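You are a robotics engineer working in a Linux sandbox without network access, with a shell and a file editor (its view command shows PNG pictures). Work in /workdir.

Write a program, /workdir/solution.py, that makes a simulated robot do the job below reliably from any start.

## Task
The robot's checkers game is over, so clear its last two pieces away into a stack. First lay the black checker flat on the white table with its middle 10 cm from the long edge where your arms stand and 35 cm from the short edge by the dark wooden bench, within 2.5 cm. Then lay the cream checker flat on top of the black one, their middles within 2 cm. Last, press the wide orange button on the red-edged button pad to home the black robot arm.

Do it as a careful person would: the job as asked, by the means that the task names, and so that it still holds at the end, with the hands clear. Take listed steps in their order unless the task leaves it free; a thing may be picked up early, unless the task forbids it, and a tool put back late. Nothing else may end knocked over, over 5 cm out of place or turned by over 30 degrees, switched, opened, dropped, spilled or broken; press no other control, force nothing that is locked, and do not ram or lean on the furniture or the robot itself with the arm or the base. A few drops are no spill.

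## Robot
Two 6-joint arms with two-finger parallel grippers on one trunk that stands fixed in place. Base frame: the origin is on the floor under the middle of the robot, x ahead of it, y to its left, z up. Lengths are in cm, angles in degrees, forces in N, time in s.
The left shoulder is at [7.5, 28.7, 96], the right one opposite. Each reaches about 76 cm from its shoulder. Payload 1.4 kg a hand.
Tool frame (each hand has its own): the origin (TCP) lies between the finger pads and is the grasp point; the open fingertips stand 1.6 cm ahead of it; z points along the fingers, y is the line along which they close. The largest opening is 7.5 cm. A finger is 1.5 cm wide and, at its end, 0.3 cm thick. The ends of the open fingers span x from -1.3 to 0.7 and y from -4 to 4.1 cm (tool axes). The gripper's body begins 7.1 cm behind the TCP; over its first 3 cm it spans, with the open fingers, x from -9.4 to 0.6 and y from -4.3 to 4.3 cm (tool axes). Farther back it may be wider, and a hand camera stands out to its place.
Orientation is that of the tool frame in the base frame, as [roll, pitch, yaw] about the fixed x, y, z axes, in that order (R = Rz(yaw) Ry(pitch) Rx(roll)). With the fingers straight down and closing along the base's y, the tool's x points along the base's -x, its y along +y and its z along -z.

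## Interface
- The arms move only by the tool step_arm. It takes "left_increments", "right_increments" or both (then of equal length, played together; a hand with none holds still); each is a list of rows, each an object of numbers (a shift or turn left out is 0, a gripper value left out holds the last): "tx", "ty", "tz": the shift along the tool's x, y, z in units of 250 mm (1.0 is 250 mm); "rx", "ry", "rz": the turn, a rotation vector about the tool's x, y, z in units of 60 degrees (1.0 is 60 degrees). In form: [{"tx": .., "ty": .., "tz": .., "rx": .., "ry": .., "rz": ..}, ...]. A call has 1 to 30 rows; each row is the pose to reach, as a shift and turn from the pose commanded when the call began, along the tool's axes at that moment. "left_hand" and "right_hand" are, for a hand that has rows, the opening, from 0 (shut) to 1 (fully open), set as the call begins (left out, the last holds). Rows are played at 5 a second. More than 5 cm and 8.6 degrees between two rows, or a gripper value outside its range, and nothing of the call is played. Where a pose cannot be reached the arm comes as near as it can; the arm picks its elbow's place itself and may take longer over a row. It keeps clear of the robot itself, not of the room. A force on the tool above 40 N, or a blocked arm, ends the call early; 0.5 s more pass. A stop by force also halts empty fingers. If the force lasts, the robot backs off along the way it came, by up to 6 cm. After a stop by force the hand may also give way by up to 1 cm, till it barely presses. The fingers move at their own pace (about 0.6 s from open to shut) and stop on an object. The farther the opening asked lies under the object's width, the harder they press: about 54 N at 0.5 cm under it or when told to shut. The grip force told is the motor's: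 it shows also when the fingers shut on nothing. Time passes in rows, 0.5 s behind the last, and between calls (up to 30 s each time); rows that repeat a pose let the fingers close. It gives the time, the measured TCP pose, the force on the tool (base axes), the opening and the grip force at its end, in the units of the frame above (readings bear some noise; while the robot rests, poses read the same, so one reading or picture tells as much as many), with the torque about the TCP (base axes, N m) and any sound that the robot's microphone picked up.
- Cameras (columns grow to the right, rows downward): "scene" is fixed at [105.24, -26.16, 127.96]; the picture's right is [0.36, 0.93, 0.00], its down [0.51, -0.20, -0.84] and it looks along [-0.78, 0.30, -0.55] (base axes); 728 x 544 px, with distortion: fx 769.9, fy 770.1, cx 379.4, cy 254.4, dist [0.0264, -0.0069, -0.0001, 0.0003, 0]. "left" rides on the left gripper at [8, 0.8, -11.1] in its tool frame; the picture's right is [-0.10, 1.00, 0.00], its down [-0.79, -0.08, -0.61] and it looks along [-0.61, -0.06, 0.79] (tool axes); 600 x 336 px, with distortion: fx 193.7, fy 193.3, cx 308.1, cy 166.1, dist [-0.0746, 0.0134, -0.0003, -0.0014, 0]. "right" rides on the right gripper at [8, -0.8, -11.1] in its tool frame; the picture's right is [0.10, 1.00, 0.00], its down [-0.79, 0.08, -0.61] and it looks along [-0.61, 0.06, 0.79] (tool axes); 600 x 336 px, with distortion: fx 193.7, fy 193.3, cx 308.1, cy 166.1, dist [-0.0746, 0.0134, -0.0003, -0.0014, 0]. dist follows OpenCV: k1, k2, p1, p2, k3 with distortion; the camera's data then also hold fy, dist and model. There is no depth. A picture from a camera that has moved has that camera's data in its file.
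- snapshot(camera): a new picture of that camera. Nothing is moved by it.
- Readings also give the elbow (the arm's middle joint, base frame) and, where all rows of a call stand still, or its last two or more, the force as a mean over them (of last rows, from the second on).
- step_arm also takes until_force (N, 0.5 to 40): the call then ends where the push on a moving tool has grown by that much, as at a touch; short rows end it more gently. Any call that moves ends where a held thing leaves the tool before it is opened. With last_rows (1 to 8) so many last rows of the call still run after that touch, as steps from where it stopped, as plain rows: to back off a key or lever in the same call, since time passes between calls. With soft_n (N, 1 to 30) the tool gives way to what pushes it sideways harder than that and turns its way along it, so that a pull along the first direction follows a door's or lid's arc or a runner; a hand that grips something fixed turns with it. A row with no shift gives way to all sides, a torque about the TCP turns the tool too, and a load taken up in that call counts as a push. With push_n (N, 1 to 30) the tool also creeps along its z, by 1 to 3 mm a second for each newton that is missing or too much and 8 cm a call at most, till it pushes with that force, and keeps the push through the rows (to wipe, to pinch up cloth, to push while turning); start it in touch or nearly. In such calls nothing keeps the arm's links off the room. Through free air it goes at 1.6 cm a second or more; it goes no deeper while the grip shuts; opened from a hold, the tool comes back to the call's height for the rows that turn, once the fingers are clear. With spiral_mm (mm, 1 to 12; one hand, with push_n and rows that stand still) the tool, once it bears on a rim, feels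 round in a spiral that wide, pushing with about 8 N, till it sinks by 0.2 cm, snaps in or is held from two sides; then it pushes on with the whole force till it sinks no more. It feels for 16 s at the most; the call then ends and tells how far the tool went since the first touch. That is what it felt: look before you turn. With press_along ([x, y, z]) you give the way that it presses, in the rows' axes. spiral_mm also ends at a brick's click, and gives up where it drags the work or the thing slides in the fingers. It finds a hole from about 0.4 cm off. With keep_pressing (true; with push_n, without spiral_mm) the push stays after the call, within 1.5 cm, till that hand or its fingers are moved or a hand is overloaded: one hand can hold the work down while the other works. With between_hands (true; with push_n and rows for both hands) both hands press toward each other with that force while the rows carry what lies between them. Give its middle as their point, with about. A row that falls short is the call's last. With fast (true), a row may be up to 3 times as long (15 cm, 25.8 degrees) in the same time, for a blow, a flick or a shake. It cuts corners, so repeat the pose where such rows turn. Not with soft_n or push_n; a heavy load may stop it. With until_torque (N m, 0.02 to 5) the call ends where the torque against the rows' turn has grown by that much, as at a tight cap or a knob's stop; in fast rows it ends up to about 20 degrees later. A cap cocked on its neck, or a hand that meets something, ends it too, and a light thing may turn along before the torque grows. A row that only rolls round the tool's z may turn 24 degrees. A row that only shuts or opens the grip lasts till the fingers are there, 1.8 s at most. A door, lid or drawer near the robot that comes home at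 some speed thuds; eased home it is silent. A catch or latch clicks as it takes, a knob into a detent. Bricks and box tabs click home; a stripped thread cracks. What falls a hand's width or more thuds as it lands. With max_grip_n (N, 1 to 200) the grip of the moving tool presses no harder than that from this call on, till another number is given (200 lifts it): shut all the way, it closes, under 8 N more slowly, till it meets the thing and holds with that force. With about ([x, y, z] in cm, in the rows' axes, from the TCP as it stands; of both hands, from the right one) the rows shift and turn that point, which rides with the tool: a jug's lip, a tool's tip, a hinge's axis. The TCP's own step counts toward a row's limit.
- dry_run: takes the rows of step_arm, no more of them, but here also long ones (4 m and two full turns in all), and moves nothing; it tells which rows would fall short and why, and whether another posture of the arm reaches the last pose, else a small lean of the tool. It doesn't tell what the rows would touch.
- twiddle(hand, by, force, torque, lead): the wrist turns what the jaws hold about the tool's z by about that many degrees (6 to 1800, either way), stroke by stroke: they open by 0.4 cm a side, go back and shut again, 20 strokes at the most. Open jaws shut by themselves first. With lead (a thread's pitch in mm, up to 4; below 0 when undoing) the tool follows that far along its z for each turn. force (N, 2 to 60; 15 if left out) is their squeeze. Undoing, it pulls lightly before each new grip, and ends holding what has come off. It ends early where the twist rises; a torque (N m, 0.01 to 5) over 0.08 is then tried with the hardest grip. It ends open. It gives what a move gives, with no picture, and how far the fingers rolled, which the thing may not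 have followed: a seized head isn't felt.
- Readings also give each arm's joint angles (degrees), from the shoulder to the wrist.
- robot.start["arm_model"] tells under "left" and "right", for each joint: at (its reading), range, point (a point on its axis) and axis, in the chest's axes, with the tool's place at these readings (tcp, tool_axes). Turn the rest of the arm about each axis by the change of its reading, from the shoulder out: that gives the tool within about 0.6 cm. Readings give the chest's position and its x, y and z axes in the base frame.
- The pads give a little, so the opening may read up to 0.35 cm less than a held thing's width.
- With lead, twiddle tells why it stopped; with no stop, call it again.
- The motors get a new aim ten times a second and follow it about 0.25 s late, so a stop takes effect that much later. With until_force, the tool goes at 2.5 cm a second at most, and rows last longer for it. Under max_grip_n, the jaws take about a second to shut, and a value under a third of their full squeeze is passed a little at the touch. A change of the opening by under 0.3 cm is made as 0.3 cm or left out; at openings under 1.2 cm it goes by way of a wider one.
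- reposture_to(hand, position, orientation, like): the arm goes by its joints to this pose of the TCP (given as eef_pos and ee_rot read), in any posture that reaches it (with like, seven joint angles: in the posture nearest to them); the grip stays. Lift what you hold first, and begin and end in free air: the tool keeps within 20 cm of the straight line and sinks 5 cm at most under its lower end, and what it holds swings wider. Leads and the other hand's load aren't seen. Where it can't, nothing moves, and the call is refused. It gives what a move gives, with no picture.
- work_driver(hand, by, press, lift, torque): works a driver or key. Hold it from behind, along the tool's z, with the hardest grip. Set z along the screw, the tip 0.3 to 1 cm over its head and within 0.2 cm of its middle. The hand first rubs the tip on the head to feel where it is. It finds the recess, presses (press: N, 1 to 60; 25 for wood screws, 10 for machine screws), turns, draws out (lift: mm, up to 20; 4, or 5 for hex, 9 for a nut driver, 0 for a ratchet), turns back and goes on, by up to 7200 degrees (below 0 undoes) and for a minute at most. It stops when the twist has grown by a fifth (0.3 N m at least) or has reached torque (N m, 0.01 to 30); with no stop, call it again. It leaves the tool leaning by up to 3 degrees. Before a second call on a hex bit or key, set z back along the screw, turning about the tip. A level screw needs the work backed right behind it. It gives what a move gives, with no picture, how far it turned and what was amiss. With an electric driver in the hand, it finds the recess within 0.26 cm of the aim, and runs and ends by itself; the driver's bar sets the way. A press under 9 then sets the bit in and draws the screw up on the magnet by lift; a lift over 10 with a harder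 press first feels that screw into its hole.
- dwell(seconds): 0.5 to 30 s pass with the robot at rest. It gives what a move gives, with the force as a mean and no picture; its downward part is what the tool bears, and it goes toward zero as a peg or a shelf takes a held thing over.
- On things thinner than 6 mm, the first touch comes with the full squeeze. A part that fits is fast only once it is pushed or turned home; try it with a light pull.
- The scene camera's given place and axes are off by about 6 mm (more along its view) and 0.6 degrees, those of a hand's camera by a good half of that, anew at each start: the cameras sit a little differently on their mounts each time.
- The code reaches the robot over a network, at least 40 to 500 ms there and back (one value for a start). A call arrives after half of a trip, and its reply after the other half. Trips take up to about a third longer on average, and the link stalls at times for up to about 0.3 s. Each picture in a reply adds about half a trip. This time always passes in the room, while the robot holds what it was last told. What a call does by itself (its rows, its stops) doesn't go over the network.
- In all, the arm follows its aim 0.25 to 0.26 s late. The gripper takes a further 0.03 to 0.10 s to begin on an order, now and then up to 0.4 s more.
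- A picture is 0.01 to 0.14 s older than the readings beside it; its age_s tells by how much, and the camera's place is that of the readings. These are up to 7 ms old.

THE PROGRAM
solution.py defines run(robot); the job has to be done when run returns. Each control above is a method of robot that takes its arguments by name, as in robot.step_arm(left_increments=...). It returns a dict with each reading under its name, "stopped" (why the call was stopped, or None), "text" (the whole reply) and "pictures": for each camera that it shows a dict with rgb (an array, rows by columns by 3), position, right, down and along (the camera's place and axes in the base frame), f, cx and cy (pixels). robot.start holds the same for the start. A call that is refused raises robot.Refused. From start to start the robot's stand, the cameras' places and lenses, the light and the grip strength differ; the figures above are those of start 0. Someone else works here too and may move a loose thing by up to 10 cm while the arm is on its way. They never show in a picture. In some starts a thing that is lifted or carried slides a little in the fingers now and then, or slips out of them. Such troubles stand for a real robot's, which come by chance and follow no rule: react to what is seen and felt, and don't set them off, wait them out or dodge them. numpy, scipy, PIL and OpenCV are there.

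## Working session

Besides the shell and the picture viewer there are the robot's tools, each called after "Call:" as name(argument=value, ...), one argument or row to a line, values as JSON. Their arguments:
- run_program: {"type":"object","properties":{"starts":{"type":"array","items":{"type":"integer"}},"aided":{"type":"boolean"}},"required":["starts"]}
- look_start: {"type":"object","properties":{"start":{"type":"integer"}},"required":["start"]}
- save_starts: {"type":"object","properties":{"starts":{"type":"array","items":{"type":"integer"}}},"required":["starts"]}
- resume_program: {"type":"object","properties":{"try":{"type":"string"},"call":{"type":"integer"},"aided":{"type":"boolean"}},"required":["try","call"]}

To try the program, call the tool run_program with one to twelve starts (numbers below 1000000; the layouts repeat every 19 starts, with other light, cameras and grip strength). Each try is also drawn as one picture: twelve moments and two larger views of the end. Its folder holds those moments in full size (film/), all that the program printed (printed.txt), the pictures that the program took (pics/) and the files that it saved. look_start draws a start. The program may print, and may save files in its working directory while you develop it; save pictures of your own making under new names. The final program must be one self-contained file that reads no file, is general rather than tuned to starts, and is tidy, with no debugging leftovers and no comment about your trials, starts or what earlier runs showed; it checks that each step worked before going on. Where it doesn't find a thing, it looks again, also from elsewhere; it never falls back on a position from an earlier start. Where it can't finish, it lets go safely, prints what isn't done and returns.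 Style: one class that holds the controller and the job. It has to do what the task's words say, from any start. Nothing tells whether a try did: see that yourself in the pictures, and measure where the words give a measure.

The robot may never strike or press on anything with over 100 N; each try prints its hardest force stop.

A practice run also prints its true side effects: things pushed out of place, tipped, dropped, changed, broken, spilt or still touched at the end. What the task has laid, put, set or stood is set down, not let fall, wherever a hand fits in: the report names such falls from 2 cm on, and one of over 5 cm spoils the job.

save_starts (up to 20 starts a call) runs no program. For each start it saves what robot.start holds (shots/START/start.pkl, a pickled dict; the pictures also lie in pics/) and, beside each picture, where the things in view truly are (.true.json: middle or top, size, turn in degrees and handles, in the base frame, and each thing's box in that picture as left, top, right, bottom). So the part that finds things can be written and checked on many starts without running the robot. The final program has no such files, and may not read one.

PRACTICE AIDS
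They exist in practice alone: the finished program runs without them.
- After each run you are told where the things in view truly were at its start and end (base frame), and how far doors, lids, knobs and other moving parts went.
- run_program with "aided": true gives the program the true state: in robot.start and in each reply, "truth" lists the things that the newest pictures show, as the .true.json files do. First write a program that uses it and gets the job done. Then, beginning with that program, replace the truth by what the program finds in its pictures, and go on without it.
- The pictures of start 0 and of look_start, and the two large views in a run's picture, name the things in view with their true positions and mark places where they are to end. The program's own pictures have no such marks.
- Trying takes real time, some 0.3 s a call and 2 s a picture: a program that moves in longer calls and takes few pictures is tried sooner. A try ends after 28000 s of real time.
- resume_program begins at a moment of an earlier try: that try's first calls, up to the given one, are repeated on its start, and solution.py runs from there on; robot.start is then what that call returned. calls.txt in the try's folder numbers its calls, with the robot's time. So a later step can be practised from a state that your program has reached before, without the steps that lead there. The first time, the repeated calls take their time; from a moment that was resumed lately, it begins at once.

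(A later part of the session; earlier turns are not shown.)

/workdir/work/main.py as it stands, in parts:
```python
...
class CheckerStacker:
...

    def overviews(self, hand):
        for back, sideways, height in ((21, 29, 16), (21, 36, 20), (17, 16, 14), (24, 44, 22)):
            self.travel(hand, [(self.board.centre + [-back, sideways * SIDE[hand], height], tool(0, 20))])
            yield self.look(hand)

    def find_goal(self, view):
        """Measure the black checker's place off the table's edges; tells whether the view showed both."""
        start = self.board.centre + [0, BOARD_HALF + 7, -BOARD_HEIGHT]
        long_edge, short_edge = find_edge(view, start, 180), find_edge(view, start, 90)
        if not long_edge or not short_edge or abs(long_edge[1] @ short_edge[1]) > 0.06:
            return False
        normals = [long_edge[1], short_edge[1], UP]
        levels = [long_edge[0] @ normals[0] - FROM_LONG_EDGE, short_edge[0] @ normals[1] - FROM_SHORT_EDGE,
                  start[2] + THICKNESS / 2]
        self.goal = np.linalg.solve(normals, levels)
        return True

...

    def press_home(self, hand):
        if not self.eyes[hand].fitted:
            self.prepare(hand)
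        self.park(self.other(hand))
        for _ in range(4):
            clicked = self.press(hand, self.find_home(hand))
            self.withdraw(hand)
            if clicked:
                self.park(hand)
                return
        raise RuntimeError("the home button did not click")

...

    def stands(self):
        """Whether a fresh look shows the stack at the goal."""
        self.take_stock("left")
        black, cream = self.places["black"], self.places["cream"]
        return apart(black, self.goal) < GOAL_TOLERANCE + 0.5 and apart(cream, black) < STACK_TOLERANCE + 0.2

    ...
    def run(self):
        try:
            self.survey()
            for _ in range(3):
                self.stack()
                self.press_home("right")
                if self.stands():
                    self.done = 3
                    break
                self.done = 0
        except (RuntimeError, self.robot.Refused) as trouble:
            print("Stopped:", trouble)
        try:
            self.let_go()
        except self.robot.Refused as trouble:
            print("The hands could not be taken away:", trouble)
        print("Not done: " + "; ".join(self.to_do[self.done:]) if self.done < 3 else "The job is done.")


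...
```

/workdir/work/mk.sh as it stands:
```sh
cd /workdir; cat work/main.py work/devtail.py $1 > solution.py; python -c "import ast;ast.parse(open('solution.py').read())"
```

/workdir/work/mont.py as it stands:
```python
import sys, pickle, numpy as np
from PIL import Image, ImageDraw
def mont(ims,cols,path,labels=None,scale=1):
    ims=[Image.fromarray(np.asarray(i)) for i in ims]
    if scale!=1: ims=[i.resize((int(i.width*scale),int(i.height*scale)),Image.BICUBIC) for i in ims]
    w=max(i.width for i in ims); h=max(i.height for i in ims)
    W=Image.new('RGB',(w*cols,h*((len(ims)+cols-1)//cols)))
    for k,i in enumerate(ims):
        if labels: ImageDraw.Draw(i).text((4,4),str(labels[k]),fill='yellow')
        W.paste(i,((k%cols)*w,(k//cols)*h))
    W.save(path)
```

View /tmp/m.png

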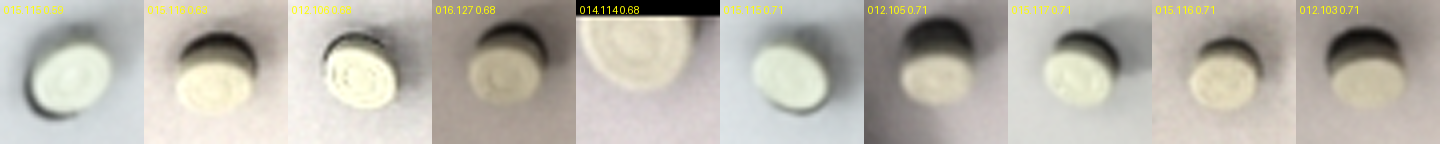

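```bash
cd /workdir && python - <<'E'
s=open('work/main.py').read()
def rep(a,b):
    global s
    assert s.count(a)==1,(s.count(a),a)
    s=s.replace(a,b)
rep("    def stands(self):","    def stack_in_place(self):")
rep("if self.stands():","if self.stack_in_place():")
rep('''"""Measure the black checker's place off the table's edges; tells whether the view showed both."""''',
    '''"""Measure the goal off the table's near edge and its left one, by the bench; tells whether both showed."""''')
rep('''    def press_home(self, hand):
''','''    def press_home(self, hand):
        """Find the button and press it till it has clicked."""
''')
rep('''    def overviews(self, hand):
''','''    def overviews(self, hand):
        """Pictures from high up on the hand's side, with the board and the table's edges in them."""
''')
open('work/main.py','w').write(s)
import ast,re
t=ast.parse(s)
names=[n.name for n in ast.walk(t) if isinstance(n,ast.FunctionDef)]+[x.id for n in t.body if isinstance(n,ast.Assign) for x in ast.walk(n.targets[0]) if isinstance(x,ast.Name)]
print('used once only:',[n for n in set(names) if len(re.findall(r'\b'+n+r'\b',s))<2])
print('suspicious:',re.findall(r'truth|open\(|pickle|start \d|trial',s))
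E
awk 'length>120' work/main.py; cp work/main.py solution.py; wc -l solution.py; grep -n "#" solution.py
```

```text
used once only: ['__init__']
suspicious: []
963 solution.py
18:# The job.
22:# Sizes of the things.
28:# The hand, in the tool frame.
35:# How far each joint is led ahead of its aim to overcome its friction, in long moves and in fine steps.
39:# Rings on which a checker's outline is probed, in parts of its size.
43:# Geometry
109:# Pictures
451:    # Moving
559:    # Seeing
723:    # Handling the checkers
881:    # Pressing the button
925:    # The job
```

Call:
run_program(
  starts=[200,201,202,203,204,205,206,207,208,209],
)

```text
start 200: the program ran to its end; ended at 119 s after 75 calls; force stops 0; side effects: none; picture: runs/017_start200/film.png
truly, at the start (base frame, cm): checker middle [60.1, -1.8, 76.1], turned 0.0 degrees; checker middle [57.3, 3.7, 76.1], turned 0.0 degrees; home button middle [57.5, -26.5, 76.8], slid to -0.0 (shut 0.0, open 0.2); shoulder minus button middle [60.6, -24.9, 76.8], slid to -0.0 (shut 0.0, open 0.2); elbow minus button middle [60.6, -28.1, 76.8], slid to -0.0 (shut 0.0, open 0.2); down button middle [60.6, -31.3, 76.8], slid to -0.0 (shut 0.0, open 0.2); shoulder plus button middle [63.3, -24.9, 76.8], slid to -0.0 (shut 0.0, open 0.2); elbow plus button middle [63.3, -28.1, 76.8], slid to -0.0 (shut 0.0, open 0.2); checkers board middle [60.7, -6.0, 75.0], turned 0.0 degrees; go button middle [60.6, -34.9, 76.8], slid to -0.0 (shut 0.0, open 0.2); up button middle [63.3, -31.3, 76.8], slid to -0.0 (shut 0.0, open 0.2); button pad middle [65.5, -30.0, 75.3], turned -90.0 degrees; save button middle [63.3, -34.9, 76.8], slid to -0.0 (shut 0.0, open 0.2); button pad power switch middle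 [67.3, -35.6, 77.0], slid to 1.2 (shut 0.0, open 1.2); checkers board folding half middle [73.4, -6.0, 75.4], turned to 0.0 degrees (shut 180.0, open 0.0)
truly, at the end (base frame, cm): checker middle [60.2, 15.5, 74.3], turned 16.0 degrees; white table top [90.3, -14.0, 74.0], turned 0.0 degrees; checker middle [60.5, 15.4, 74.8], turned 27.0 degrees; home button middle [57.5, -26.5, 76.8], slid to -0.0 (shut 0.0, open 0.2); go button middle [60.6, -34.9, 76.8], slid to -0.0 (shut 0.0, open 0.2); down button middle [60.6, -31.3, 76.8], slid to -0.0 (shut 0.0, open 0.2); elbow minus button middle [60.6, -28.1, 76.8], slid to -0.0 (shut 0.0, open 0.2); shoulder minus button middle [60.6, -24.9, 76.8], slid to -0.0 (shut 0.0, open 0.2); save button middle [63.3, -34.9, 76.8], slid to -0.0 (shut 0.0, open 0.2); up button middle [63.3, -31.3, 76.8], slid to -0.0 (shut 0.0, open 0.2); elbow plus button middle [63.3, -28.1, 76.8], slid to -0.0 (shut 0.0, open 0.2); button pad middle [65.5, -30.0, 75.3], turned -90.0 degrees; shoulder plus button middle [63.3, -24.9, 76.8], slid to -0.0 (shut 0.0, open 0.2); button pad power switch middle [67.3, -35.6, 77.0], slid to 1.2 (shut 0.0, open 1.2); game clock rocker middle [60.5, -58.7, 80.0], turned to -5.0 degrees (shut -5.0, open 5.0); game clock middle [63.4, -59.1, 76.6], turned 82.0 degrees
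truly, parts that move: home button slides from 0 (shut) to 2 (open) mm: -0 at the start, -0 to 2.5 on the way, -0 at the end; shoulder minus button slides from 0 (shut) to 2 (open) mm: -0 at the start, -0 to -0 on the way, -0 at the end; elbow minus button slides from 0 (shut) to 2 (open) mm: -0 at the start, -0 to -0 on the way, -0 at the end; down button slides from 0 (shut) to 2 (open) mm: -0 at the start, -0 to -0 on the way, -0 at the end; shoulder plus button slides from 0 (shut) to 2 (open) mm: -0 at the start, -0 to -0 on the way, -0 at the end; elbow plus button slides from 0 (shut) to 2 (open) mm: -0 at the start, -0 to -0 on the way, -0 at the end; go button slides from 0 (shut) to 2 (open) mm: -0 at the start, -0 to -0 on the way, -0 at the end; up button slides from 0 (shut) to 2 (open) mm: -0 at the start, -0 to -0 on the way, -0 at the end
The job is done.

start 201: the program ran to its end; ended at 113 s after 72 calls; force stops 0; side effects: none; picture: runs/017_start201/film.png
truly, at the start (base frame, cm): checker middle [50.1, 13.2, 76.1], turned 0.0 degrees; white table top [80.3, 1.0, 74.0], turned 0.0 degrees; checker middle [47.3, 18.7, 76.1], turned 0.0 degrees; home button middle [47.5, -11.5, 76.8], slid to -0.0 (shut 0.0, open 0.2); shoulder minus button middle [50.6, -9.9, 76.8], slid to -0.0 (shut 0.0, open 0.2); elbow minus button middle [50.6, -13.1, 76.8], slid to -0.0 (shut 0.0, open 0.2); down button middle [50.6, -16.3, 76.8], slid to -0.0 (shut 0.0, open 0.2); shoulder plus button middle [53.3, -9.9, 76.8], slid to -0.0 (shut 0.0, open 0.2); elbow plus button middle [53.3, -13.1, 76.8], slid to -0.0 (shut 0.0, open 0.2); go button middle [50.6, -19.9, 76.8], slid to -0.0 (shut 0.0, open 0.2); up button middle [53.3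, -16.3, 76.8], slid to -0.0 (shut 0.0, open 0.2); button pad middle [55.5, -15.0, 75.3], turned -90.0 degrees; save button middle [53.3, -19.9, 76.8], slid to -0.0 (shut 0.0, open 0.2); checkers board middle [50.7, 9.0, 75.0], turned 0.0 degrees; button pad power switch middle [57.3, -20.6, 77.0], slid to 1.2 (shut 0.0, open 1.2); checkers board folding half middle [63.4, 9.0, 75.4], turned to 0.0 degrees (shut 180.0, open 0.0)
truly, at the end (base frame, cm): checker middle [50.1, 30.5, 74.3], turned 19.0 degrees; white table top [80.3, 1.0, 74.0], turned 0.0 degrees; checker middle [50.2, 30.5, 74.8], turned 45.0 degrees; home button middle [47.5, -11.5, 76.8], slid to -0.0 (shut 0.0, open 0.2); game clock rocker middle [50.5, -43.7, 80.0], turned to -5.0 degrees (shut -5.0, open 5.0); game clock middle [53.4, -44.1, 76.6], turned 82.0 degrees; go button middle [50.6, -19.9, 76.8], slid to -0.0 (shut 0.0, open 0.2); down button middle [50.6, -16.3, 76.8], slid to -0.0 (shut 0.0, open 0.2); save button middle [53.3, -19.9, 76.8], slid to -0.0 (shut 0.0, open 0.2); game clock power switch middle [57.7, -38.2, 76.2], slid to 1.2 (shut 0.0, open 1.2); up button middle [53.3, -16.3, 76.8], slid to -0.0 (shut 0.0, open 0.2); elbow minus button middle [50.6, -13.1, 76.8], slid to -0.0 (shut 0.0, open 0.2); button pad power switch middle [57.3, -20.6, 77.0], slid to 1.2 (shut 0.0, open 1.2); button pad middle [55.5, -15.0, 75.3], turned -90.0 degrees; elbow plus button middle [53.3, -13.1, 76.8], slid to -0.0 (shut 0.0, open 0.2); game clock start button middle [56.2, -50.3, 76.0], slid to -0.0 (shut 0.0, open 0.2)
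truly, parts that move: home button slides from 0 (shut) to 2 (open) mm: -0 at the start, -0 to 2.5 on the way, -0 at the end; shoulder minus button slides from 0 (shut) to 2 (open) mm: -0 at the start, -0 to -0 on the way, -0 at the end; elbow minus button slides from 0 (shut) to 2 (open) mm: -0 at the start, -0 to -0 on the way, -0 at the end; down button slides from 0 (shut) to 2 (open) mm: -0 at the start, -0 to -0 on the way, -0 at the end; shoulder plus button slides from 0 (shut) to 2 (open) mm: -0 at the start, -0 to -0 on the way, -0 at the end; elbow plus button slides from 0 (shut) to 2 (open) mm: -0 at the start, -0 to -0 on the way, -0 at the end; go button slides from 0 (shut) to 2 (open) mm: -0 at the start, -0 to -0 on the way, -0 at the end; up button slides from 0 (shut) to 2 (open) mm: -0 at the start, -0 to -0 on the way, -0 at the end
The job is done.

start 202: the program ran to its end; ended at 100 s after 75 calls; force stops 0; side effects: none; picture: runs/017_start202/film.png
truly, at the start (base frame, cm): checker middle [50.1, 3.2, 76.1], turned 0.0 degrees; white table top [80.3, -9.0, 74.0], turned 0.0 degrees; checker middle [47.3, 8.7, 76.1], turned 0.0 degrees; home button middle [47.5, -21.5, 76.8], slid to -0.0 (shut 0.0, open 0.2); checkers board middle [50.7, -1.0, 75.0], turned 0.0 degrees; shoulder minus button middle [50.6, -19.9, 76.8], slid to -0.0 (shut 0.0, open 0.2); elbow minus button middle [50.6, -23.1, 76.8], slid to -0.0 (shut 0.0, open 0.2); down button middle [50.6, -26.3, 76.8], slid to -0.0 (shut 0.0, open 0.2); shoulder plus button middle [53.3, -19.9, 76.8], slid to -0.0 (shut 0.0, open 0.2); elbow plus button middle [53.3, -23.1, 76.8], slid to -0.0 (shut 0.0, open 0.2); go button middle [50.6, -29.9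, 76.8], slid to -0.0 (shut 0.0, open 0.2); up button middle [53.3, -26.3, 76.8], slid to -0.0 (shut 0.0, open 0.2); button pad middle [55.5, -25.0, 75.3], turned -90.0 degrees; checkers board folding half middle [63.4, -1.0, 75.4], turned to 0.0 degrees (shut 180.0, open 0.0); save button middle [53.3, -29.9, 76.8], slid to -0.0 (shut 0.0, open 0.2); button pad power switch middle [57.3, -30.6, 77.0], slid to 1.2 (shut 0.0, open 1.2)
truly, at the end (base frame, cm): checker middle [50.0, 20.1, 74.3], turned 19.0 degrees; white table top [80.3, -9.0, 74.0], turned 0.0 degrees; checker middle [49.6, 20.3, 74.8], turned 30.0 degrees; home button middle [47.5, -21.5, 76.8], slid to -0.0 (shut 0.0, open 0.2); go button middle [50.6, -29.9, 76.8], slid to -0.0 (shut 0.0, open 0.2); down button middle [50.6, -26.3, 76.8], slid to -0.0 (shut 0.0, open 0.2); elbow minus button middle [50.6, -23.1, 76.8], slid to -0.0 (shut 0.0, open 0.2); save button middle [53.3, -29.9, 76.8], slid to -0.0 (shut 0.0, open 0.2); up button middle [53.3, -26.3, 76.8], slid to -0.0 (shut 0.0, open 0.2); shoulder minus button middle [50.6, -19.9, 76.8], slid to -0.0 (shut 0.0, open 0.2); elbow plus button middle [53.3, -23.1, 76.8], slid to -0.0 (shut 0.0, open 0.2); button pad middle [55.5, -25.0, 75.3], turned -90.0 degrees; shoulder plus button middle [53.3, -19.9, 76.8], slid to -0.0 (shut 0.0, open 0.2); button pad power switch middle [57.3, -30.6, 77.0], slid to 1.2 (shut 0.0, open 1.2); game clock rocker middle [50.5, -53.7, 80.0], turned to -5.0 degrees (shut -5.0, open 5.0); game clock middle [53.4, -54.1, 76.6], turned 82.0 degrees
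truly, parts that move: home button slides from 0 (shut) to 2 (open) mm: -0 at the start, -0 to 2.5 on the way, -0 at the end; shoulder minus button slides from 0 (shut) to 2 (open) mm: -0 at the start, -0 to -0 on the way, -0 at the end; elbow minus button slides from 0 (shut) to 2 (open) mm: -0 at the start, -0 to -0 on the way, -0 at the end; down button slides from 0 (shut) to 2 (open) mm: -0 at the start, -0 to -0 on the way, -0 at the end; shoulder plus button slides from 0 (shut) to 2 (open) mm: -0 at the start, -0 to -0 on the way, -0 at the end; elbow plus button slides from 0 (shut) to 2 (open) mm: -0 at the start, -0 to -0 on the way, -0 at the end; go button slides from 0 (shut) to 2 (open) mm: -0 at the start, -0 to -0 on the way, -0 at the end; up button slides from 0 (shut) to 2 (open) mm: -0 at the start, -0 to -0 on the way, -0 at the end
The job is done.

start 203: the program ran to its end; ended at 103 s after 72 calls; force stops 0; side effects: none; picture: runs/017_start203/film.png
truly, at the start (base frame, cm): checker middle [55.1, 8.2, 76.1], turned 0.0 degrees; checker middle [52.3, 13.7, 76.1], turned 0.0 degrees; home button middle [52.5, -16.5, 76.8], slid to -0.0 (shut 0.0, open 0.2); shoulder minus button middle [55.6, -14.9, 76.8], slid to -0.0 (shut 0.0, open 0.2); elbow minus button middle [55.6, -18.1, 76.8], slid to -0.0 (shut 0.0, open 0.2); checkers board middle [55.7, 4.0, 75.0], turned 0.0 degrees; down button middle [55.6, -21.3, 76.8], slid to -0.0 (shut 0.0, open 0.2); shoulder plus button middle [58.3, -14.9, 76.8], slid to -0.0 (shut 0.0, open 0.2); elbow plus button middle [58.3, -18.1, 76.8], slid to -0.0 (shut 0.0, open 0.2); go button middle [55.6, -24.9, 76.8], slid to -0.0 (shut 0.0, open 0.2); up button middle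 [58.3, -21.3, 76.8], slid to -0.0 (shut 0.0, open 0.2); button pad middle [60.5, -20.0, 75.3], turned -90.0 degrees; save button middle [58.3, -24.9, 76.8], slid to -0.0 (shut 0.0, open 0.2)
truly, at the end (base frame, cm): checker middle [55.1, 25.5, 74.3], turned 17.0 degrees; white table top [85.3, -4.0, 74.0], turned 0.0 degrees; checker middle [54.9, 25.5, 74.8], turned 42.0 degrees; home button middle [52.5, -16.5, 76.8], slid to -0.0 (shut 0.0, open 0.2); game clock rocker middle [55.5, -48.7, 80.0], turned to -5.0 degrees (shut -5.0, open 5.0); go button middle [55.6, -24.9, 76.8], slid to -0.0 (shut 0.0, open 0.2); down button middle [55.6, -21.3, 76.8], slid to -0.0 (shut 0.0, open 0.2); game clock middle [58.4, -49.1, 76.6], turned 82.0 degrees; save button middle [58.3, -24.9, 76.8], slid to -0.0 (shut 0.0, open 0.2); elbow minus button middle [55.6, -18.1, 76.8], slid to -0.0 (shut 0.0, open 0.2); up button middle [58.3, -21.3, 76.8], slid to -0.0 (shut 0.0, open 0.2); button pad middle [60.5, -20.0, 75.3], turned -90.0 degrees; shoulder minus button middle [55.6, -14.9, 76.8], slid to -0.0 (shut 0.0, open 0.2); elbow plus button middle [58.3, -18.1, 76.8], slid to -0.0 (shut 0.0, open 0.2); game clock power switch middle [62.7, -43.2, 76.2], slid to 1.2 (shut 0.0, open 1.2); button pad power switch middle [62.3, -25.6, 77.0], slid to 1.2 (shut 0.0, open 1.2)
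truly, parts that move: home button slides from 0 (shut) to 2 (open) mm: -0 at the start, -0 to 2.5 on the way, -0 at the end; shoulder minus button slides from 0 (shut) to 2 (open) mm: -0 at the start, -0 to -0 on the way, -0 at the end; elbow minus button slides from 0 (shut) to 2 (open) mm: -0 at the start, -0 to -0 on the way, -0 at the end; down button slides from 0 (shut) to 2 (open) mm: -0 at the start, -0 to -0 on the way, -0 at the end; shoulder plus button slides from 0 (shut) to 2 (open) mm: -0 at the start, -0 to -0 on the way, -0 at the end; elbow plus button slides from 0 (shut) to 2 (open) mm: -0 at the start, -0 to -0 on the way, -0 at the end; go button slides from 0 (shut) to 2 (open) mm: -0 at the start, -0 to -0 on the way, -0 at the end; up button slides from 0 (shut) to 2 (open) mm: -0 at the start, -0 to -0 on the way, -0 at the end
The job is done.

start 204: the program ran to its end; ended at 99 s after 78 calls; force stops 0; side effects: none; picture: runs/017_start204/film.png
truly, at the start (base frame, cm): checker middle [55.1, 13.2, 76.1], turned 0.0 degrees; checker middle [52.3, 18.7, 76.1], turned 0.0 degrees; home button middle [52.5, -11.5, 76.8], slid to -0.0 (shut 0.0, open 0.2); shoulder minus button middle [55.6, -9.9, 76.8], slid to -0.0 (shut 0.0, open 0.2); checkers board middle [55.7, 9.0, 75.0], turned 0.0 degrees; elbow minus button middle [55.6, -13.1, 76.8], slid to -0.0 (shut 0.0, open 0.2); down button middle [55.6, -16.3, 76.8], slid to -0.0 (shut 0.0, open 0.2); shoulder plus button middle [58.3, -9.9, 76.8], slid to -0.0 (shut 0.0, open 0.2); elbow plus button middle [58.3, -13.1, 76.8], slid to -0.0 (shut 0.0, open 0.2); go button middle [55.6, -19.9, 76.8], slid to -0.0 (shut 0.0, open 0.2); up button middle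 [58.3, -16.3, 76.8], slid to -0.0 (shut 0.0, open 0.2); button pad middle [60.5, -15.0, 75.3], turned -90.0 degrees; save button middle [58.3, -19.9, 76.8], slid to -0.0 (shut 0.0, open 0.2); button pad power switch middle [62.3, -20.6, 77.0], slid to 1.2 (shut 0.0, open 1.2); checkers board folding half middle [68.4, 9.0, 75.4], turned to 0.0 degrees (shut 180.0, open 0.0)
truly, at the end (base frame, cm): checker middle [54.7, 29.8, 74.3], turned 21.0 degrees; white table top [85.3, 1.0, 74.0], turned 0.0 degrees; checker middle [54.9, 29.9, 74.8], turned 50.0 degrees; home button middle [52.5, -11.5, 76.8], slid to -0.0 (shut 0.0, open 0.2); game clock rocker middle [55.5, -43.7, 80.0], turned to -5.0 degrees (shut -5.0, open 5.0); go button middle [55.6, -19.9, 76.8], slid to -0.0 (shut 0.0, open 0.2); game clock middle [58.4, -44.1, 76.6], turned 82.0 degrees; down button middle [55.6, -16.3, 76.8], slid to -0.0 (shut 0.0, open 0.2); save button middle [58.3, -19.9, 76.8], slid to -0.0 (shut 0.0, open 0.2); elbow minus button middle [55.6, -13.1, 76.8], slid to -0.0 (shut 0.0, open 0.2); up button middle [58.3, -16.3, 76.8], slid to -0.0 (shut 0.0, open 0.2); game clock power switch middle [62.7, -38.2, 76.2], slid to 1.2 (shut 0.0, open 1.2); button pad middle [60.5, -15.0, 75.3], turned -90.0 degrees; button pad power switch middle [62.3, -20.6, 77.0], slid to 1.2 (shut 0.0, open 1.2); elbow plus button middle [58.3, -13.1, 76.8], slid to -0.0 (shut 0.0, open 0.2); shoulder minus button middle [55.6, -9.9, 76.8], slid to -0.0 (shut 0.0, open 0.2)
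truly, parts that move: home button slides from 0 (shut) to 2 (open) mm: -0 at the start, -0 to 2.5 on the way, -0 at the end; shoulder minus button slides from 0 (shut) to 2 (open) mm: -0 at the start, -0 to -0 on the way, -0 at the end; elbow minus button slides from 0 (shut) to 2 (open) mm: -0 at the start, -0 to -0 on the way, -0 at the end; down button slides from 0 (shut) to 2 (open) mm: -0 at the start, -0 to -0 on the way, -0 at the end; shoulder plus button slides from 0 (shut) to 2 (open) mm: -0 at the start, -0 to -0 on the way, -0 at the end; elbow plus button slides from 0 (shut) to 2 (open) mm: -0 at the start, -0 to -0 on the way, -0 at the end; go button slides from 0 (shut) to 2 (open) mm: -0 at the start, -0 to -0 on the way, -0 at the end; up button slides from 0 (shut) to 2 (open) mm: -0 at the start, -0 to -0 on the way, -0 at the end
The job is done.

start 205: the program ran to its end; ended at 93 s after 74 calls; force stops 0; side effects: none; picture: runs/017_start205/film.png
truly, at the start (base frame, cm): checker middle [60.1, 3.2, 76.1], turned 0.0 degrees; white table top [90.3, -9.0, 74.0], turned 0.0 degrees; checker middle [57.3, 8.7, 76.1], turned 0.0 degrees; home button middle [57.5, -21.5, 76.8], slid to -0.0 (shut 0.0, open 0.2); shoulder minus button middle [60.6, -19.9, 76.8], slid to -0.0 (shut 0.0, open 0.2); elbow minus button middle [60.6, -23.1, 76.8], slid to -0.0 (shut 0.0, open 0.2); down button middle [60.6, -26.3, 76.8], slid to -0.0 (shut 0.0, open 0.2); shoulder plus button middle [63.3, -19.9, 76.8], slid to -0.0 (shut 0.0, open 0.2); checkers board middle [60.7, -1.0, 75.0], turned 0.0 degrees; elbow plus button middle [63.3, -23.1, 76.8], slid to -0.0 (shut 0.0, open 0.2); go button middle [60.6, -29.9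, 76.8], slid to -0.0 (shut 0.0, open 0.2); up button middle [63.3, -26.3, 76.8], slid to -0.0 (shut 0.0, open 0.2); button pad middle [65.5, -25.0, 75.3], turned -90.0 degrees; save button middle [63.3, -29.9, 76.8], slid to -0.0 (shut 0.0, open 0.2); button pad power switch middle [67.3, -30.6, 77.0], slid to 1.2 (shut 0.0, open 1.2); checkers board folding half middle [73.4, -1.0, 75.4], turned to 0.0 degrees (shut 180.0, open 0.0)
truly, at the end (base frame, cm): checker middle [60.4, 20.6, 74.3], turned 16.0 degrees; white table top [90.3, -9.0, 74.0], turned 0.0 degrees; checker middle [60.7, 20.6, 74.8], turned 26.0 degrees; home button middle [57.5, -21.5, 76.8], slid to -0.0 (shut 0.0, open 0.2); go button middle [60.6, -29.9, 76.8], slid to -0.0 (shut 0.0, open 0.2); down button middle [60.6, -26.3, 76.8], slid to -0.0 (shut 0.0, open 0.2); elbow minus button middle [60.6, -23.1, 76.8], slid to -0.0 (shut 0.0, open 0.2); save button middle [63.3, -29.9, 76.8], slid to -0.0 (shut 0.0, open 0.2); shoulder minus button middle [60.6, -19.9, 76.8], slid to -0.0 (shut 0.0, open 0.2); up button middle [63.3, -26.3, 76.8], slid to -0.0 (shut 0.0, open 0.2); game clock rocker middle [60.5, -53.7, 80.0], turned to -5.0 degrees (shut -5.0, open 5.0); button pad middle [65.5, -25.0, 75.3], turned -90.0 degrees; elbow plus button middle [63.3, -23.1, 76.8], slid to -0.0 (shut 0.0, open 0.2); shoulder plus button middle [63.3, -19.9, 76.8], slid to -0.0 (shut 0.0, open 0.2); button pad power switch middle [67.3, -30.6, 77.0], slid to 1.2 (shut 0.0, open 1.2); game clock middle [63.4, -54.1, 76.6], turned 82.0 degrees
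truly, parts that move: home button slides from 0 (shut) to 2 (open) mm: -0 at the start, -0 to 2.5 on the way, -0 at the end; shoulder minus button slides from 0 (shut) to 2 (open) mm: -0 at the start, -0 to -0 on the way, -0 at the end; elbow minus button slides from 0 (shut) to 2 (open) mm: -0 at the start, -0 to -0 on the way, -0 at the end; down button slides from 0 (shut) to 2 (open) mm: -0 at the start, -0 to -0 on the way, -0 at the end; shoulder plus button slides from 0 (shut) to 2 (open) mm: -0 at the start, -0 to -0 on the way, -0 at the end; elbow plus button slides from 0 (shut) to 2 (open) mm: -0 at the start, -0 to -0 on the way, -0 at the end; go button slides from 0 (shut) to 2 (open) mm: -0 at the start, -0 to -0 on the way, -0 at the end; up button slides from 0 (shut) to 2 (open) mm: -0 at the start, -0 to -0 on the way, -0 at the end
The job is done.

start 206: the program ran to its end; ended at 111 s after 77 calls; force stops 0; side effects: none; picture: runs/017_start206/film.png
truly, at the start (base frame, cm): checker middle [60.1, 8.2, 76.1], turned 0.0 degrees; checker middle [57.3, 13.7, 76.1], turned 0.0 degrees; home button middle [57.5, -16.5, 76.8], slid to -0.0 (shut 0.0, open 0.2); shoulder minus button middle [60.6, -14.9, 76.8], slid to -0.0 (shut 0.0, open 0.2); elbow minus button middle [60.6, -18.1, 76.8], slid to -0.0 (shut 0.0, open 0.2); down button middle [60.6, -21.3, 76.8], slid to -0.0 (shut 0.0, open 0.2); checkers board middle [60.7, 4.0, 75.0], turned 0.0 degrees; shoulder plus button middle [63.3, -14.9, 76.8], slid to -0.0 (shut 0.0, open 0.2); go button middle [60.6, -24.9, 76.8], slid to -0.0 (shut 0.0, open 0.2); elbow plus button middle [63.3, -18.1, 76.8], slid to -0.0 (shut 0.0, open 0.2); up button middle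 [63.3, -21.3, 76.8], slid to -0.0 (shut 0.0, open 0.2); button pad middle [65.5, -20.0, 75.3], turned -90.0 degrees; save button middle [63.3, -24.9, 76.8], slid to -0.0 (shut 0.0, open 0.2); button pad power switch middle [67.3, -25.6, 77.0], slid to 1.2 (shut 0.0, open 1.2)
truly, at the end (base frame, cm): checker middle [60.1, 25.1, 74.3], turned 17.0 degrees; white table top [90.3, -4.0, 74.0], turned 0.0 degrees; checker middle [60.2, 25.1, 74.8], turned 43.0 degrees; home button middle [57.5, -16.5, 76.8], slid to -0.0 (shut 0.0, open 0.2); go button middle [60.6, -24.9, 76.8], slid to -0.0 (shut 0.0, open 0.2); game clock rocker middle [60.5, -48.7, 80.0], turned to -5.0 degrees (shut -5.0, open 5.0); down button middle [60.6, -21.3, 76.8], slid to -0.0 (shut 0.0, open 0.2); save button middle [63.3, -24.9, 76.8], slid to -0.0 (shut 0.0, open 0.2); elbow minus button middle [60.6, -18.1, 76.8], slid to -0.0 (shut 0.0, open 0.2); up button middle [63.3, -21.3, 76.8], slid to -0.0 (shut 0.0, open 0.2); game clock middle [63.4, -49.1, 76.6], turned 82.0 degrees; shoulder minus button middle [60.6, -14.9, 76.8], slid to -0.0 (shut 0.0, open 0.2); button pad middle [65.5, -20.0, 75.3], turned -90.0 degrees; elbow plus button middle [63.3, -18.1, 76.8], slid to -0.0 (shut 0.0, open 0.2); button pad power switch middle [67.3, -25.6, 77.0], slid to 1.2 (shut 0.0, open 1.2); shoulder plus button middle [63.3, -14.9, 76.8], slid to -0.0 (shut 0.0, open 0.2)
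truly, parts that move: home button slides from 0 (shut) to 2 (open) mm: -0 at the start, -0 to 2.5 on the way, -0 at the end; shoulder minus button slides from 0 (shut) to 2 (open) mm: -0 at the start, -0 to -0 on the way, -0 at the end; elbow minus button slides from 0 (shut) to 2 (open) mm: -0 at the start, -0 to -0 on the way, -0 at the end; down button slides from 0 (shut) to 2 (open) mm: -0 at the start, -0 to -0 on the way, -0 at the end; shoulder plus button slides from 0 (shut) to 2 (open) mm: -0 at the start, -0 to -0 on the way, -0 at the end; go button slides from 0 (shut) to 2 (open) mm: -0 at the start, -0 to -0 on the way, -0 at the end; elbow plus button slides from 0 (shut) to 2 (open) mm: -0 at the start, -0 to -0 on the way, -0 at the end; up button slides from 0 (shut) to 2 (open) mm: -0 at the start, -0 to -0 on the way, -0 at the end
The job is done.

start 207: the program ran to its end; ended at 106 s after 74 calls; force stops 0; side effects: none; picture: runs/017_start207/film.png
truly, at the start (base frame, cm): checker middle [50.1, -1.8, 76.1], turned 0.0 degrees; white table top [80.3, -14.0, 74.0], turned 0.0 degrees; checker middle [47.3, 3.7, 76.1], turned 0.0 degrees; home button middle [47.5, -26.5, 76.8], slid to -0.0 (shut 0.0, open 0.2); shoulder minus button middle [50.6, -24.9, 76.8], slid to -0.0 (shut 0.0, open 0.2); elbow minus button middle [50.6, -28.1, 76.8], slid to -0.0 (shut 0.0, open 0.2); shoulder plus button middle [53.3, -24.9, 76.8], slid to -0.0 (shut 0.0, open 0.2); down button middle [50.6, -31.3, 76.8], slid to -0.0 (shut 0.0, open 0.2); elbow plus button middle [53.3, -28.1, 76.8], slid to -0.0 (shut 0.0, open 0.2); up button middle [53.3, -31.3, 76.8], slid to -0.0 (shut 0.0, open 0.2); go button middle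 [50.6, -34.9, 76.8], slid to -0.0 (shut 0.0, open 0.2); checkers board middle [50.7, -6.0, 75.0], turned 0.0 degrees; button pad middle [55.5, -30.0, 75.3], turned -90.0 degrees; save button middle [53.3, -34.9, 76.8], slid to -0.0 (shut 0.0, open 0.2); button pad power switch middle [57.3, -35.6, 77.0], slid to 1.2 (shut 0.0, open 1.2); checkers board folding half middle [63.4, -6.0, 75.4], turned to 0.0 degrees (shut 180.0, open 0.0)
truly, at the end (base frame, cm): checker middle [50.3, 15.5, 74.3], turned 18.0 degrees; white table top [80.3, -14.0, 74.0], turned 0.0 degrees; checker middle [50.4, 15.3, 74.8], turned 30.0 degrees; home button middle [47.5, -26.5, 76.8], slid to -0.0 (shut 0.0, open 0.2); go button middle [50.6, -34.9, 76.8], slid to -0.0 (shut 0.0, open 0.2); down button middle [50.6, -31.3, 76.8], slid to -0.0 (shut 0.0, open 0.2); elbow minus button middle [50.6, -28.1, 76.8], slid to -0.0 (shut 0.0, open 0.2); save button middle [53.3, -34.9, 76.8], slid to -0.0 (shut 0.0, open 0.2); shoulder minus button middle [50.6, -24.9, 76.8], slid to -0.0 (shut 0.0, open 0.2); up button middle [53.3, -31.3, 76.8], slid to -0.0 (shut 0.0, open 0.2); elbow plus button middle [53.3, -28.1, 76.8], slid to -0.0 (shut 0.0, open 0.2); button pad middle [55.5, -30.0, 75.3], turned -90.0 degrees; shoulder plus button middle [53.3, -24.9, 76.8], slid to -0.0 (shut 0.0, open 0.2); button pad power switch middle [57.3, -35.6, 77.0], slid to 1.2 (shut 0.0, open 1.2); game clock rocker middle [50.5, -58.7, 80.0], turned to -5.0 degrees (shut -5.0, open 5.0); game clock middle [53.4, -59.1, 76.6], turned 82.0 degrees
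truly, parts that move: home button slides from 0 (shut) to 2 (open) mm: -0 at the start, -0 to 2.5 on the way, -0 at the end; shoulder minus button slides from 0 (shut) to 2 (open) mm: -0 at the start, -0 to -0 on the way, -0 at the end; elbow minus button slides from 0 (shut) to 2 (open) mm: -0 at the start, -0 to -0 on the way, -0 at the end; shoulder plus button slides from 0 (shut) to 2 (open) mm: -0 at the start, -0 to -0 on the way, -0 at the end; down button slides from 0 (shut) to 2 (open) mm: -0 at the start, -0 to -0 on the way, -0 at the end; elbow plus button slides from 0 (shut) to 2 (open) mm: -0 at the start, -0 to -0 on the way, -0 at the end; up button slides from 0 (shut) to 2 (open) mm: -0 at the start, -0 to -0 on the way, -0 at the end; go button slides from 0 (shut) to 2 (open) mm: -0 at the start, -0 to -0 on the way, -0 at the end
The job is done.

start 208: the program ran to its end; ended at 104 s after 75 calls; force stops 0; side effects: none; picture: runs/017_start208/film.png
truly, at the start (base frame, cm): checker middle [60.1, -6.8, 76.1], turned 0.0 degrees; white table top [90.3, -19.0, 74.0], turned 0.0 degrees; checker middle [57.3, -1.3, 76.1], turned 0.0 degrees; home button middle [57.5, -31.5, 76.8], slid to -0.0 (shut 0.0, open 0.2); shoulder minus button middle [60.6, -29.9, 76.8], slid to -0.0 (shut 0.0, open 0.2); elbow minus button middle [60.6, -33.1, 76.8], slid to -0.0 (shut 0.0, open 0.2); down button middle [60.6, -36.3, 76.8], slid to -0.0 (shut 0.0, open 0.2); shoulder plus button middle [63.3, -29.9, 76.8], slid to -0.0 (shut 0.0, open 0.2); go button middle [60.6, -39.9, 76.8], slid to -0.0 (shut 0.0, open 0.2); elbow plus button middle [63.3, -33.1, 76.8], slid to -0.0 (shut 0.0, open 0.2); up button middle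 [63.3, -36.3, 76.8], slid to -0.0 (shut 0.0, open 0.2); button pad middle [65.5, -35.0, 75.3], turned -90.0 degrees; save button middle [63.3, -39.9, 76.8], slid to -0.0 (shut 0.0, open 0.2); checkers board middle [60.7, -11.0, 75.0], turned 0.0 degrees; button pad power switch middle [67.3, -40.6, 77.0], slid to 1.2 (shut 0.0, open 1.2); checkers board folding half middle [73.4, -11.0, 75.4], turned to 0.0 degrees (shut 180.0, open 0.0)
truly, at the end (base frame, cm): checker middle [59.7, 9.8, 74.3], turned 14.0 degrees; white table top [90.3, -19.0, 74.0], turned 0.0 degrees; checker middle [59.6, 9.8, 74.8], turned 11.0 degrees; home button middle [57.5, -31.5, 76.8], slid to -0.0 (shut 0.0, open 0.2); down button middle [60.6, -36.3, 76.8], slid to -0.0 (shut 0.0, open 0.2); elbow minus button middle [60.6, -33.1, 76.8], slid to -0.0 (shut 0.0, open 0.2); go button middle [60.6, -39.9, 76.8], slid to -0.0 (shut 0.0, open 0.2); shoulder minus button middle [60.6, -29.9, 76.8], slid to -0.0 (shut 0.0, open 0.2); up button middle [63.3, -36.3, 76.8], slid to -0.0 (shut 0.0, open 0.2); elbow plus button middle [63.3, -33.1, 76.8], slid to -0.0 (shut 0.0, open 0.2); save button middle [63.3, -39.9, 76.8], slid to -0.0 (shut 0.0, open 0.2); shoulder plus button middle [63.3, -29.9, 76.8], slid to -0.0 (shut 0.0, open 0.2); button pad middle [65.5, -35.0, 75.3], turned -90.0 degrees; button pad power switch middle [67.3, -40.6, 77.0], slid to 1.2 (shut 0.0, open 1.2); checkers board middle [60.7, -11.0, 75.0], turned 0.0 degrees; game clock rocker middle [60.5, -63.7, 80.0], turned to -5.0 degrees (shut -5.0, open 5.0)
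truly, parts that move: home button slides from 0 (shut) to 2 (open) mm: -0 at the start, -0 to 2.5 on the way, -0 at the end; shoulder minus button slides from 0 (shut) to 2 (open) mm: -0 at the start, -0 to -0 on the way, -0 at the end; elbow minus button slides from 0 (shut) to 2 (open) mm: -0 at the start, -0 to -0 on the way, -0 at the end; down button slides from 0 (shut) to 2 (open) mm: -0 at the start, -0 to -0 on the way, -0 at the end; shoulder plus button slides from 0 (shut) to 2 (open) mm: -0 at the start, -0 to -0 on the way, -0 at the end; go button slides from 0 (shut) to 2 (open) mm: -0 at the start, -0 to -0 on the way, -0 at the end; elbow plus button slides from 0 (shut) to 2 (open) mm: -0 at the start, -0 to -0 on the way, -0 at the end; up button slides from 0 (shut) to 2 (open) mm: -0 at the start, -0 to -0 on the way, -0 at the end
The job is done.

start 209: the program ran to its end; ended at 104 s after 73 calls; force stops 0; side effects: none; picture: runs/017_start209/film.png
truly, at the start (base frame, cm): checker middle [60.1, -1.8, 76.1], turned 0.0 degrees; white table top [90.3, -14.0, 74.0], turned 0.0 degrees; checker middle [57.3, 3.7, 76.1], turned 0.0 degrees; home button middle [57.5, -26.5, 76.8], slid to -0.0 (shut 0.0, open 0.2); shoulder minus button middle [60.6, -24.9, 76.8], slid to -0.0 (shut 0.0, open 0.2); elbow minus button middle [60.6, -28.1, 76.8], slid to -0.0 (shut 0.0, open 0.2); down button middle [60.6, -31.3, 76.8], slid to -0.0 (shut 0.0, open 0.2); shoulder plus button middle [63.3, -24.9, 76.8], slid to -0.0 (shut 0.0, open 0.2); go button middle [60.6, -34.9, 76.8], slid to -0.0 (shut 0.0, open 0.2); elbow plus button middle [63.3, -28.1, 76.8], slid to -0.0 (shut 0.0, open 0.2); up button middle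 [63.3, -31.3, 76.8], slid to -0.0 (shut 0.0, open 0.2); button pad middle [65.5, -30.0, 75.3], turned -90.0 degrees; checkers board middle [60.7, -6.0, 75.0], turned 0.0 degrees; save button middle [63.3, -34.9, 76.8], slid to -0.0 (shut 0.0, open 0.2); button pad power switch middle [67.3, -35.6, 77.0], slid to 1.2 (shut 0.0, open 1.2)
truly, at the end (base frame, cm): checker middle [60.0, 15.0, 74.3], turned 16.0 degrees; white table top [90.3, -14.0, 74.0], turned 0.0 degrees; checker middle [60.0, 14.8, 74.8], turned 27.0 degrees; home button middle [57.5, -26.5, 76.8], slid to -0.0 (shut 0.0, open 0.2); go button middle [60.6, -34.9, 76.8], slid to -0.0 (shut 0.0, open 0.2); down button middle [60.6, -31.3, 76.8], slid to -0.0 (shut 0.0, open 0.2); elbow minus button middle [60.6, -28.1, 76.8], slid to -0.0 (shut 0.0, open 0.2); shoulder minus button middle [60.6, -24.9, 76.8], slid to -0.0 (shut 0.0, open 0.2); save button middle [63.3, -34.9, 76.8], slid to -0.0 (shut 0.0, open 0.2); up button middle [63.3, -31.3, 76.8], slid to -0.0 (shut 0.0, open 0.2); elbow plus button middle [63.3, -28.1, 76.8], slid to -0.0 (shut 0.0, open 0.2); button pad middle [65.5, -30.0, 75.3], turned -90.0 degrees; shoulder plus button middle [63.3, -24.9, 76.8], slid to -0.0 (shut 0.0, open 0.2); button pad power switch middle [67.3, -35.6, 77.0], slid to 1.2 (shut 0.0, open 1.2); game clock rocker middle [60.5, -58.7, 80.0], turned to -5.0 degrees (shut -5.0, open 5.0); game clock middle [63.4, -59.1, 76.6], turned 82.0 degrees
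truly, parts that move: home button slides from 0 (shut) to 2 (open) mm: -0 at the start, -0 to 2.5 on the way, -0 at the end; shoulder minus button slides from 0 (shut) to 2 (open) mm: -0 at the start, -0 to -0 on the way, -0 at the end; elbow minus button slides from 0 (shut) to 2 (open) mm: -0 at the start, -0 to -0 on the way, -0 at the end; down button slides from 0 (shut) to 2 (open) mm: -0 at the start, -0 to -0 on the way, -0 at the end; shoulder plus button slides from 0 (shut) to 2 (open) mm: -0 at the start, -0 to -0 on the way, -0 at the end; go button slides from 0 (shut) to 2 (open) mm: -0 at the start, -0 to -0 on the way, -0 at the end; elbow plus button slides from 0 (shut) to 2 (open) mm: -0 at the start, -0 to -0 on the way, -0 at the end; up button slides from 0 (shut) to 2 (open) mm: -0 at the start, -0 to -0 on the way, -0 at the end
The job is done.
```

```bash
cd /workdir && cat > work/t36.py <<'E'
import sys,glob,json,os; sys.path.insert(0,'work')
import numpy as np,cv2
from PIL import Image
from mont import mont
ims=[];lab=[]
for r in sorted(glob.glob(f'runs/{sys.argv[1]}_*')):
    f=sorted(glob.glob(r+'/film/*.png'))[-1]; im=np.array(Image.open(f).convert('RGB'))
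    h,w=im.shape[:2]
    ims.append(cv2.resize(im[h//2-40:,w//2:],(400,340),interpolation=cv2.INTER_CUBIC)); lab.append(r[-8:])
mont(ims,5 if len(ims)<=10 else 4,'/tmp/m.png',lab)
E
python work/t36.py 017; head -8 runs/017_start200/calls.txt | cut -c1-200; grep -ilE "left the tool|stopped|thud" runs/017_*/calls.txt; cmp solution.py runs/017_start209/solution.py && echo same
```

```text
1 2.1 s step_arm
2 2.5 s snapshot
3 8.8 s step_arm
4 9.1 s snapshot
5 11.5 s step_arm
6 11.9 s snapshot
7 12.7 s snapshot
8 14.7 s snapshot
same
```

View /tmp/m.png

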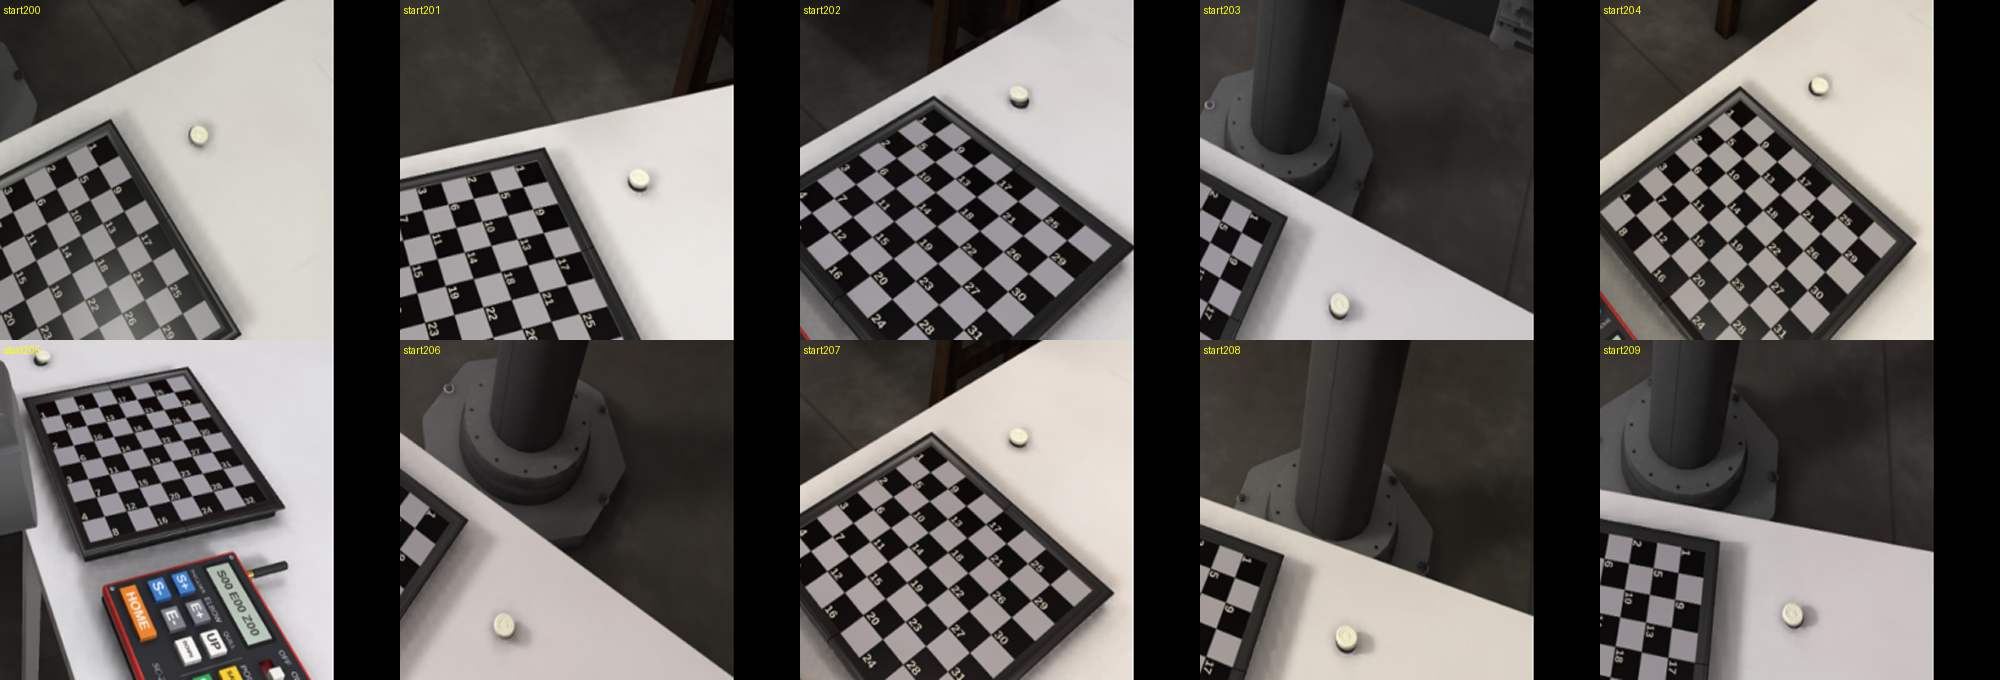

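```bash
cd /workdir && cmp solution.py work/main.py && python -c "import ast;ast.parse(open('solution.py').read());print('parses')" && wc -l solution.py && grep -nE "open\(|imwrite|imread|pickle|truth|np\.(load|save)|TODO|DEBUG" solution.py; grep -nE "^(class|def|import|from) " solution.py; grep -n "#" solution.py | head -60; ls -lt --time-style=full-iso . | head
```

```text
parses
963 solution.py
6:from itertools import product
7:from types import SimpleNamespace
9:import cv2
10:import numpy as np
11:from scipy import ndimage
12:from scipy.optimize import least_squares
13:from scipy.spatial.transform import Rotation
45:def spin(vector):
49:def turn(angle):
53:def rotvec(matrix):
57:def apart(a, b):
61:def grid(reach, step):
67:def box(*spans):
71:def tool(heading, tilt):
76:def kinematics(model, angles):
88:def board_distance(board, points):
93:def on_all_sides(board, points):
98:def floor_under(board, points):
104:def lying_at(board, points):
111:def make_view(picture):
122:def moved(view, rotation=np.eye(3), pivot=0.0, shift=0.0):
127:def project(view, points):
139:def sample(image, pixels):
143:def in_sight(view, pixels):
147:def well_seen(view, points, pixels_per_cm, steepness):
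153:def hide(view, points):
158:def hide_fingers(view, tcp, axes, width):
166:def find_fingertip(grey, guess):
181:def find_mount(view, tcp, axes, width):
191:def match_board(view, board, reach):
208:def square_edges(board):
217:def squares_go_on(view, board):
226:def align(view, board):
264:def register(view, board, pivot, angles, reach):
275:def find_board(view, near, heights, reach):
293:def find_edge(view, start, heading):
307:def find_button(view, near, reach):
323:def average(values, weights, least=1e-6):
327:def outlines(view, middles, count, top_only=False):
339:def backdrop(view, board, points):
350:def checker_scores(view, board, colour, middles, count):
386:def find_checker(view, board, colour, near, reach, level=None):
403:def least_score(board, colour, spots, reach):
410:def find_on_rim(view, board, near, reach, cream):
427:def shows_black(view, place):
435:class CheckerStacker:
962:def run(robot):
18:# The job.
22:# Sizes of the things.
28:# The hand, in the tool frame.
35:# How far each joint is led ahead of its aim to overcome its friction, in long moves and in fine steps.
39:# Rings on which a checker's outline is probed, in parts of its size.
43:# Geometry
109:# Pictures
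451:    # Moving
559:    # Seeing
723:    # Handling the checkers
881:    # Pressing the button
925:    # The job
total 68
drwxr-xr-x  3 agent agent  4096 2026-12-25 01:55:09.272915509 +0000 work
drwxr-xr-x 78 agent agent  4096 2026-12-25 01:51:52.640906108 +0000 runs
-rw-r--r--  1 agent agent 48468 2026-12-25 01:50:06.402916784 +0000 solution.py
drwxr-xr-x 21 agent agent  4096 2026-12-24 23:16:36.996460762 +0000 shots
drwxr-xr-x  2 agent agent  4096 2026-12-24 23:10:27.316443089 +0000 pics
drwxr-xr-x  3 agent agent  4096 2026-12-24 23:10:27.308556603 +0000 start0
```

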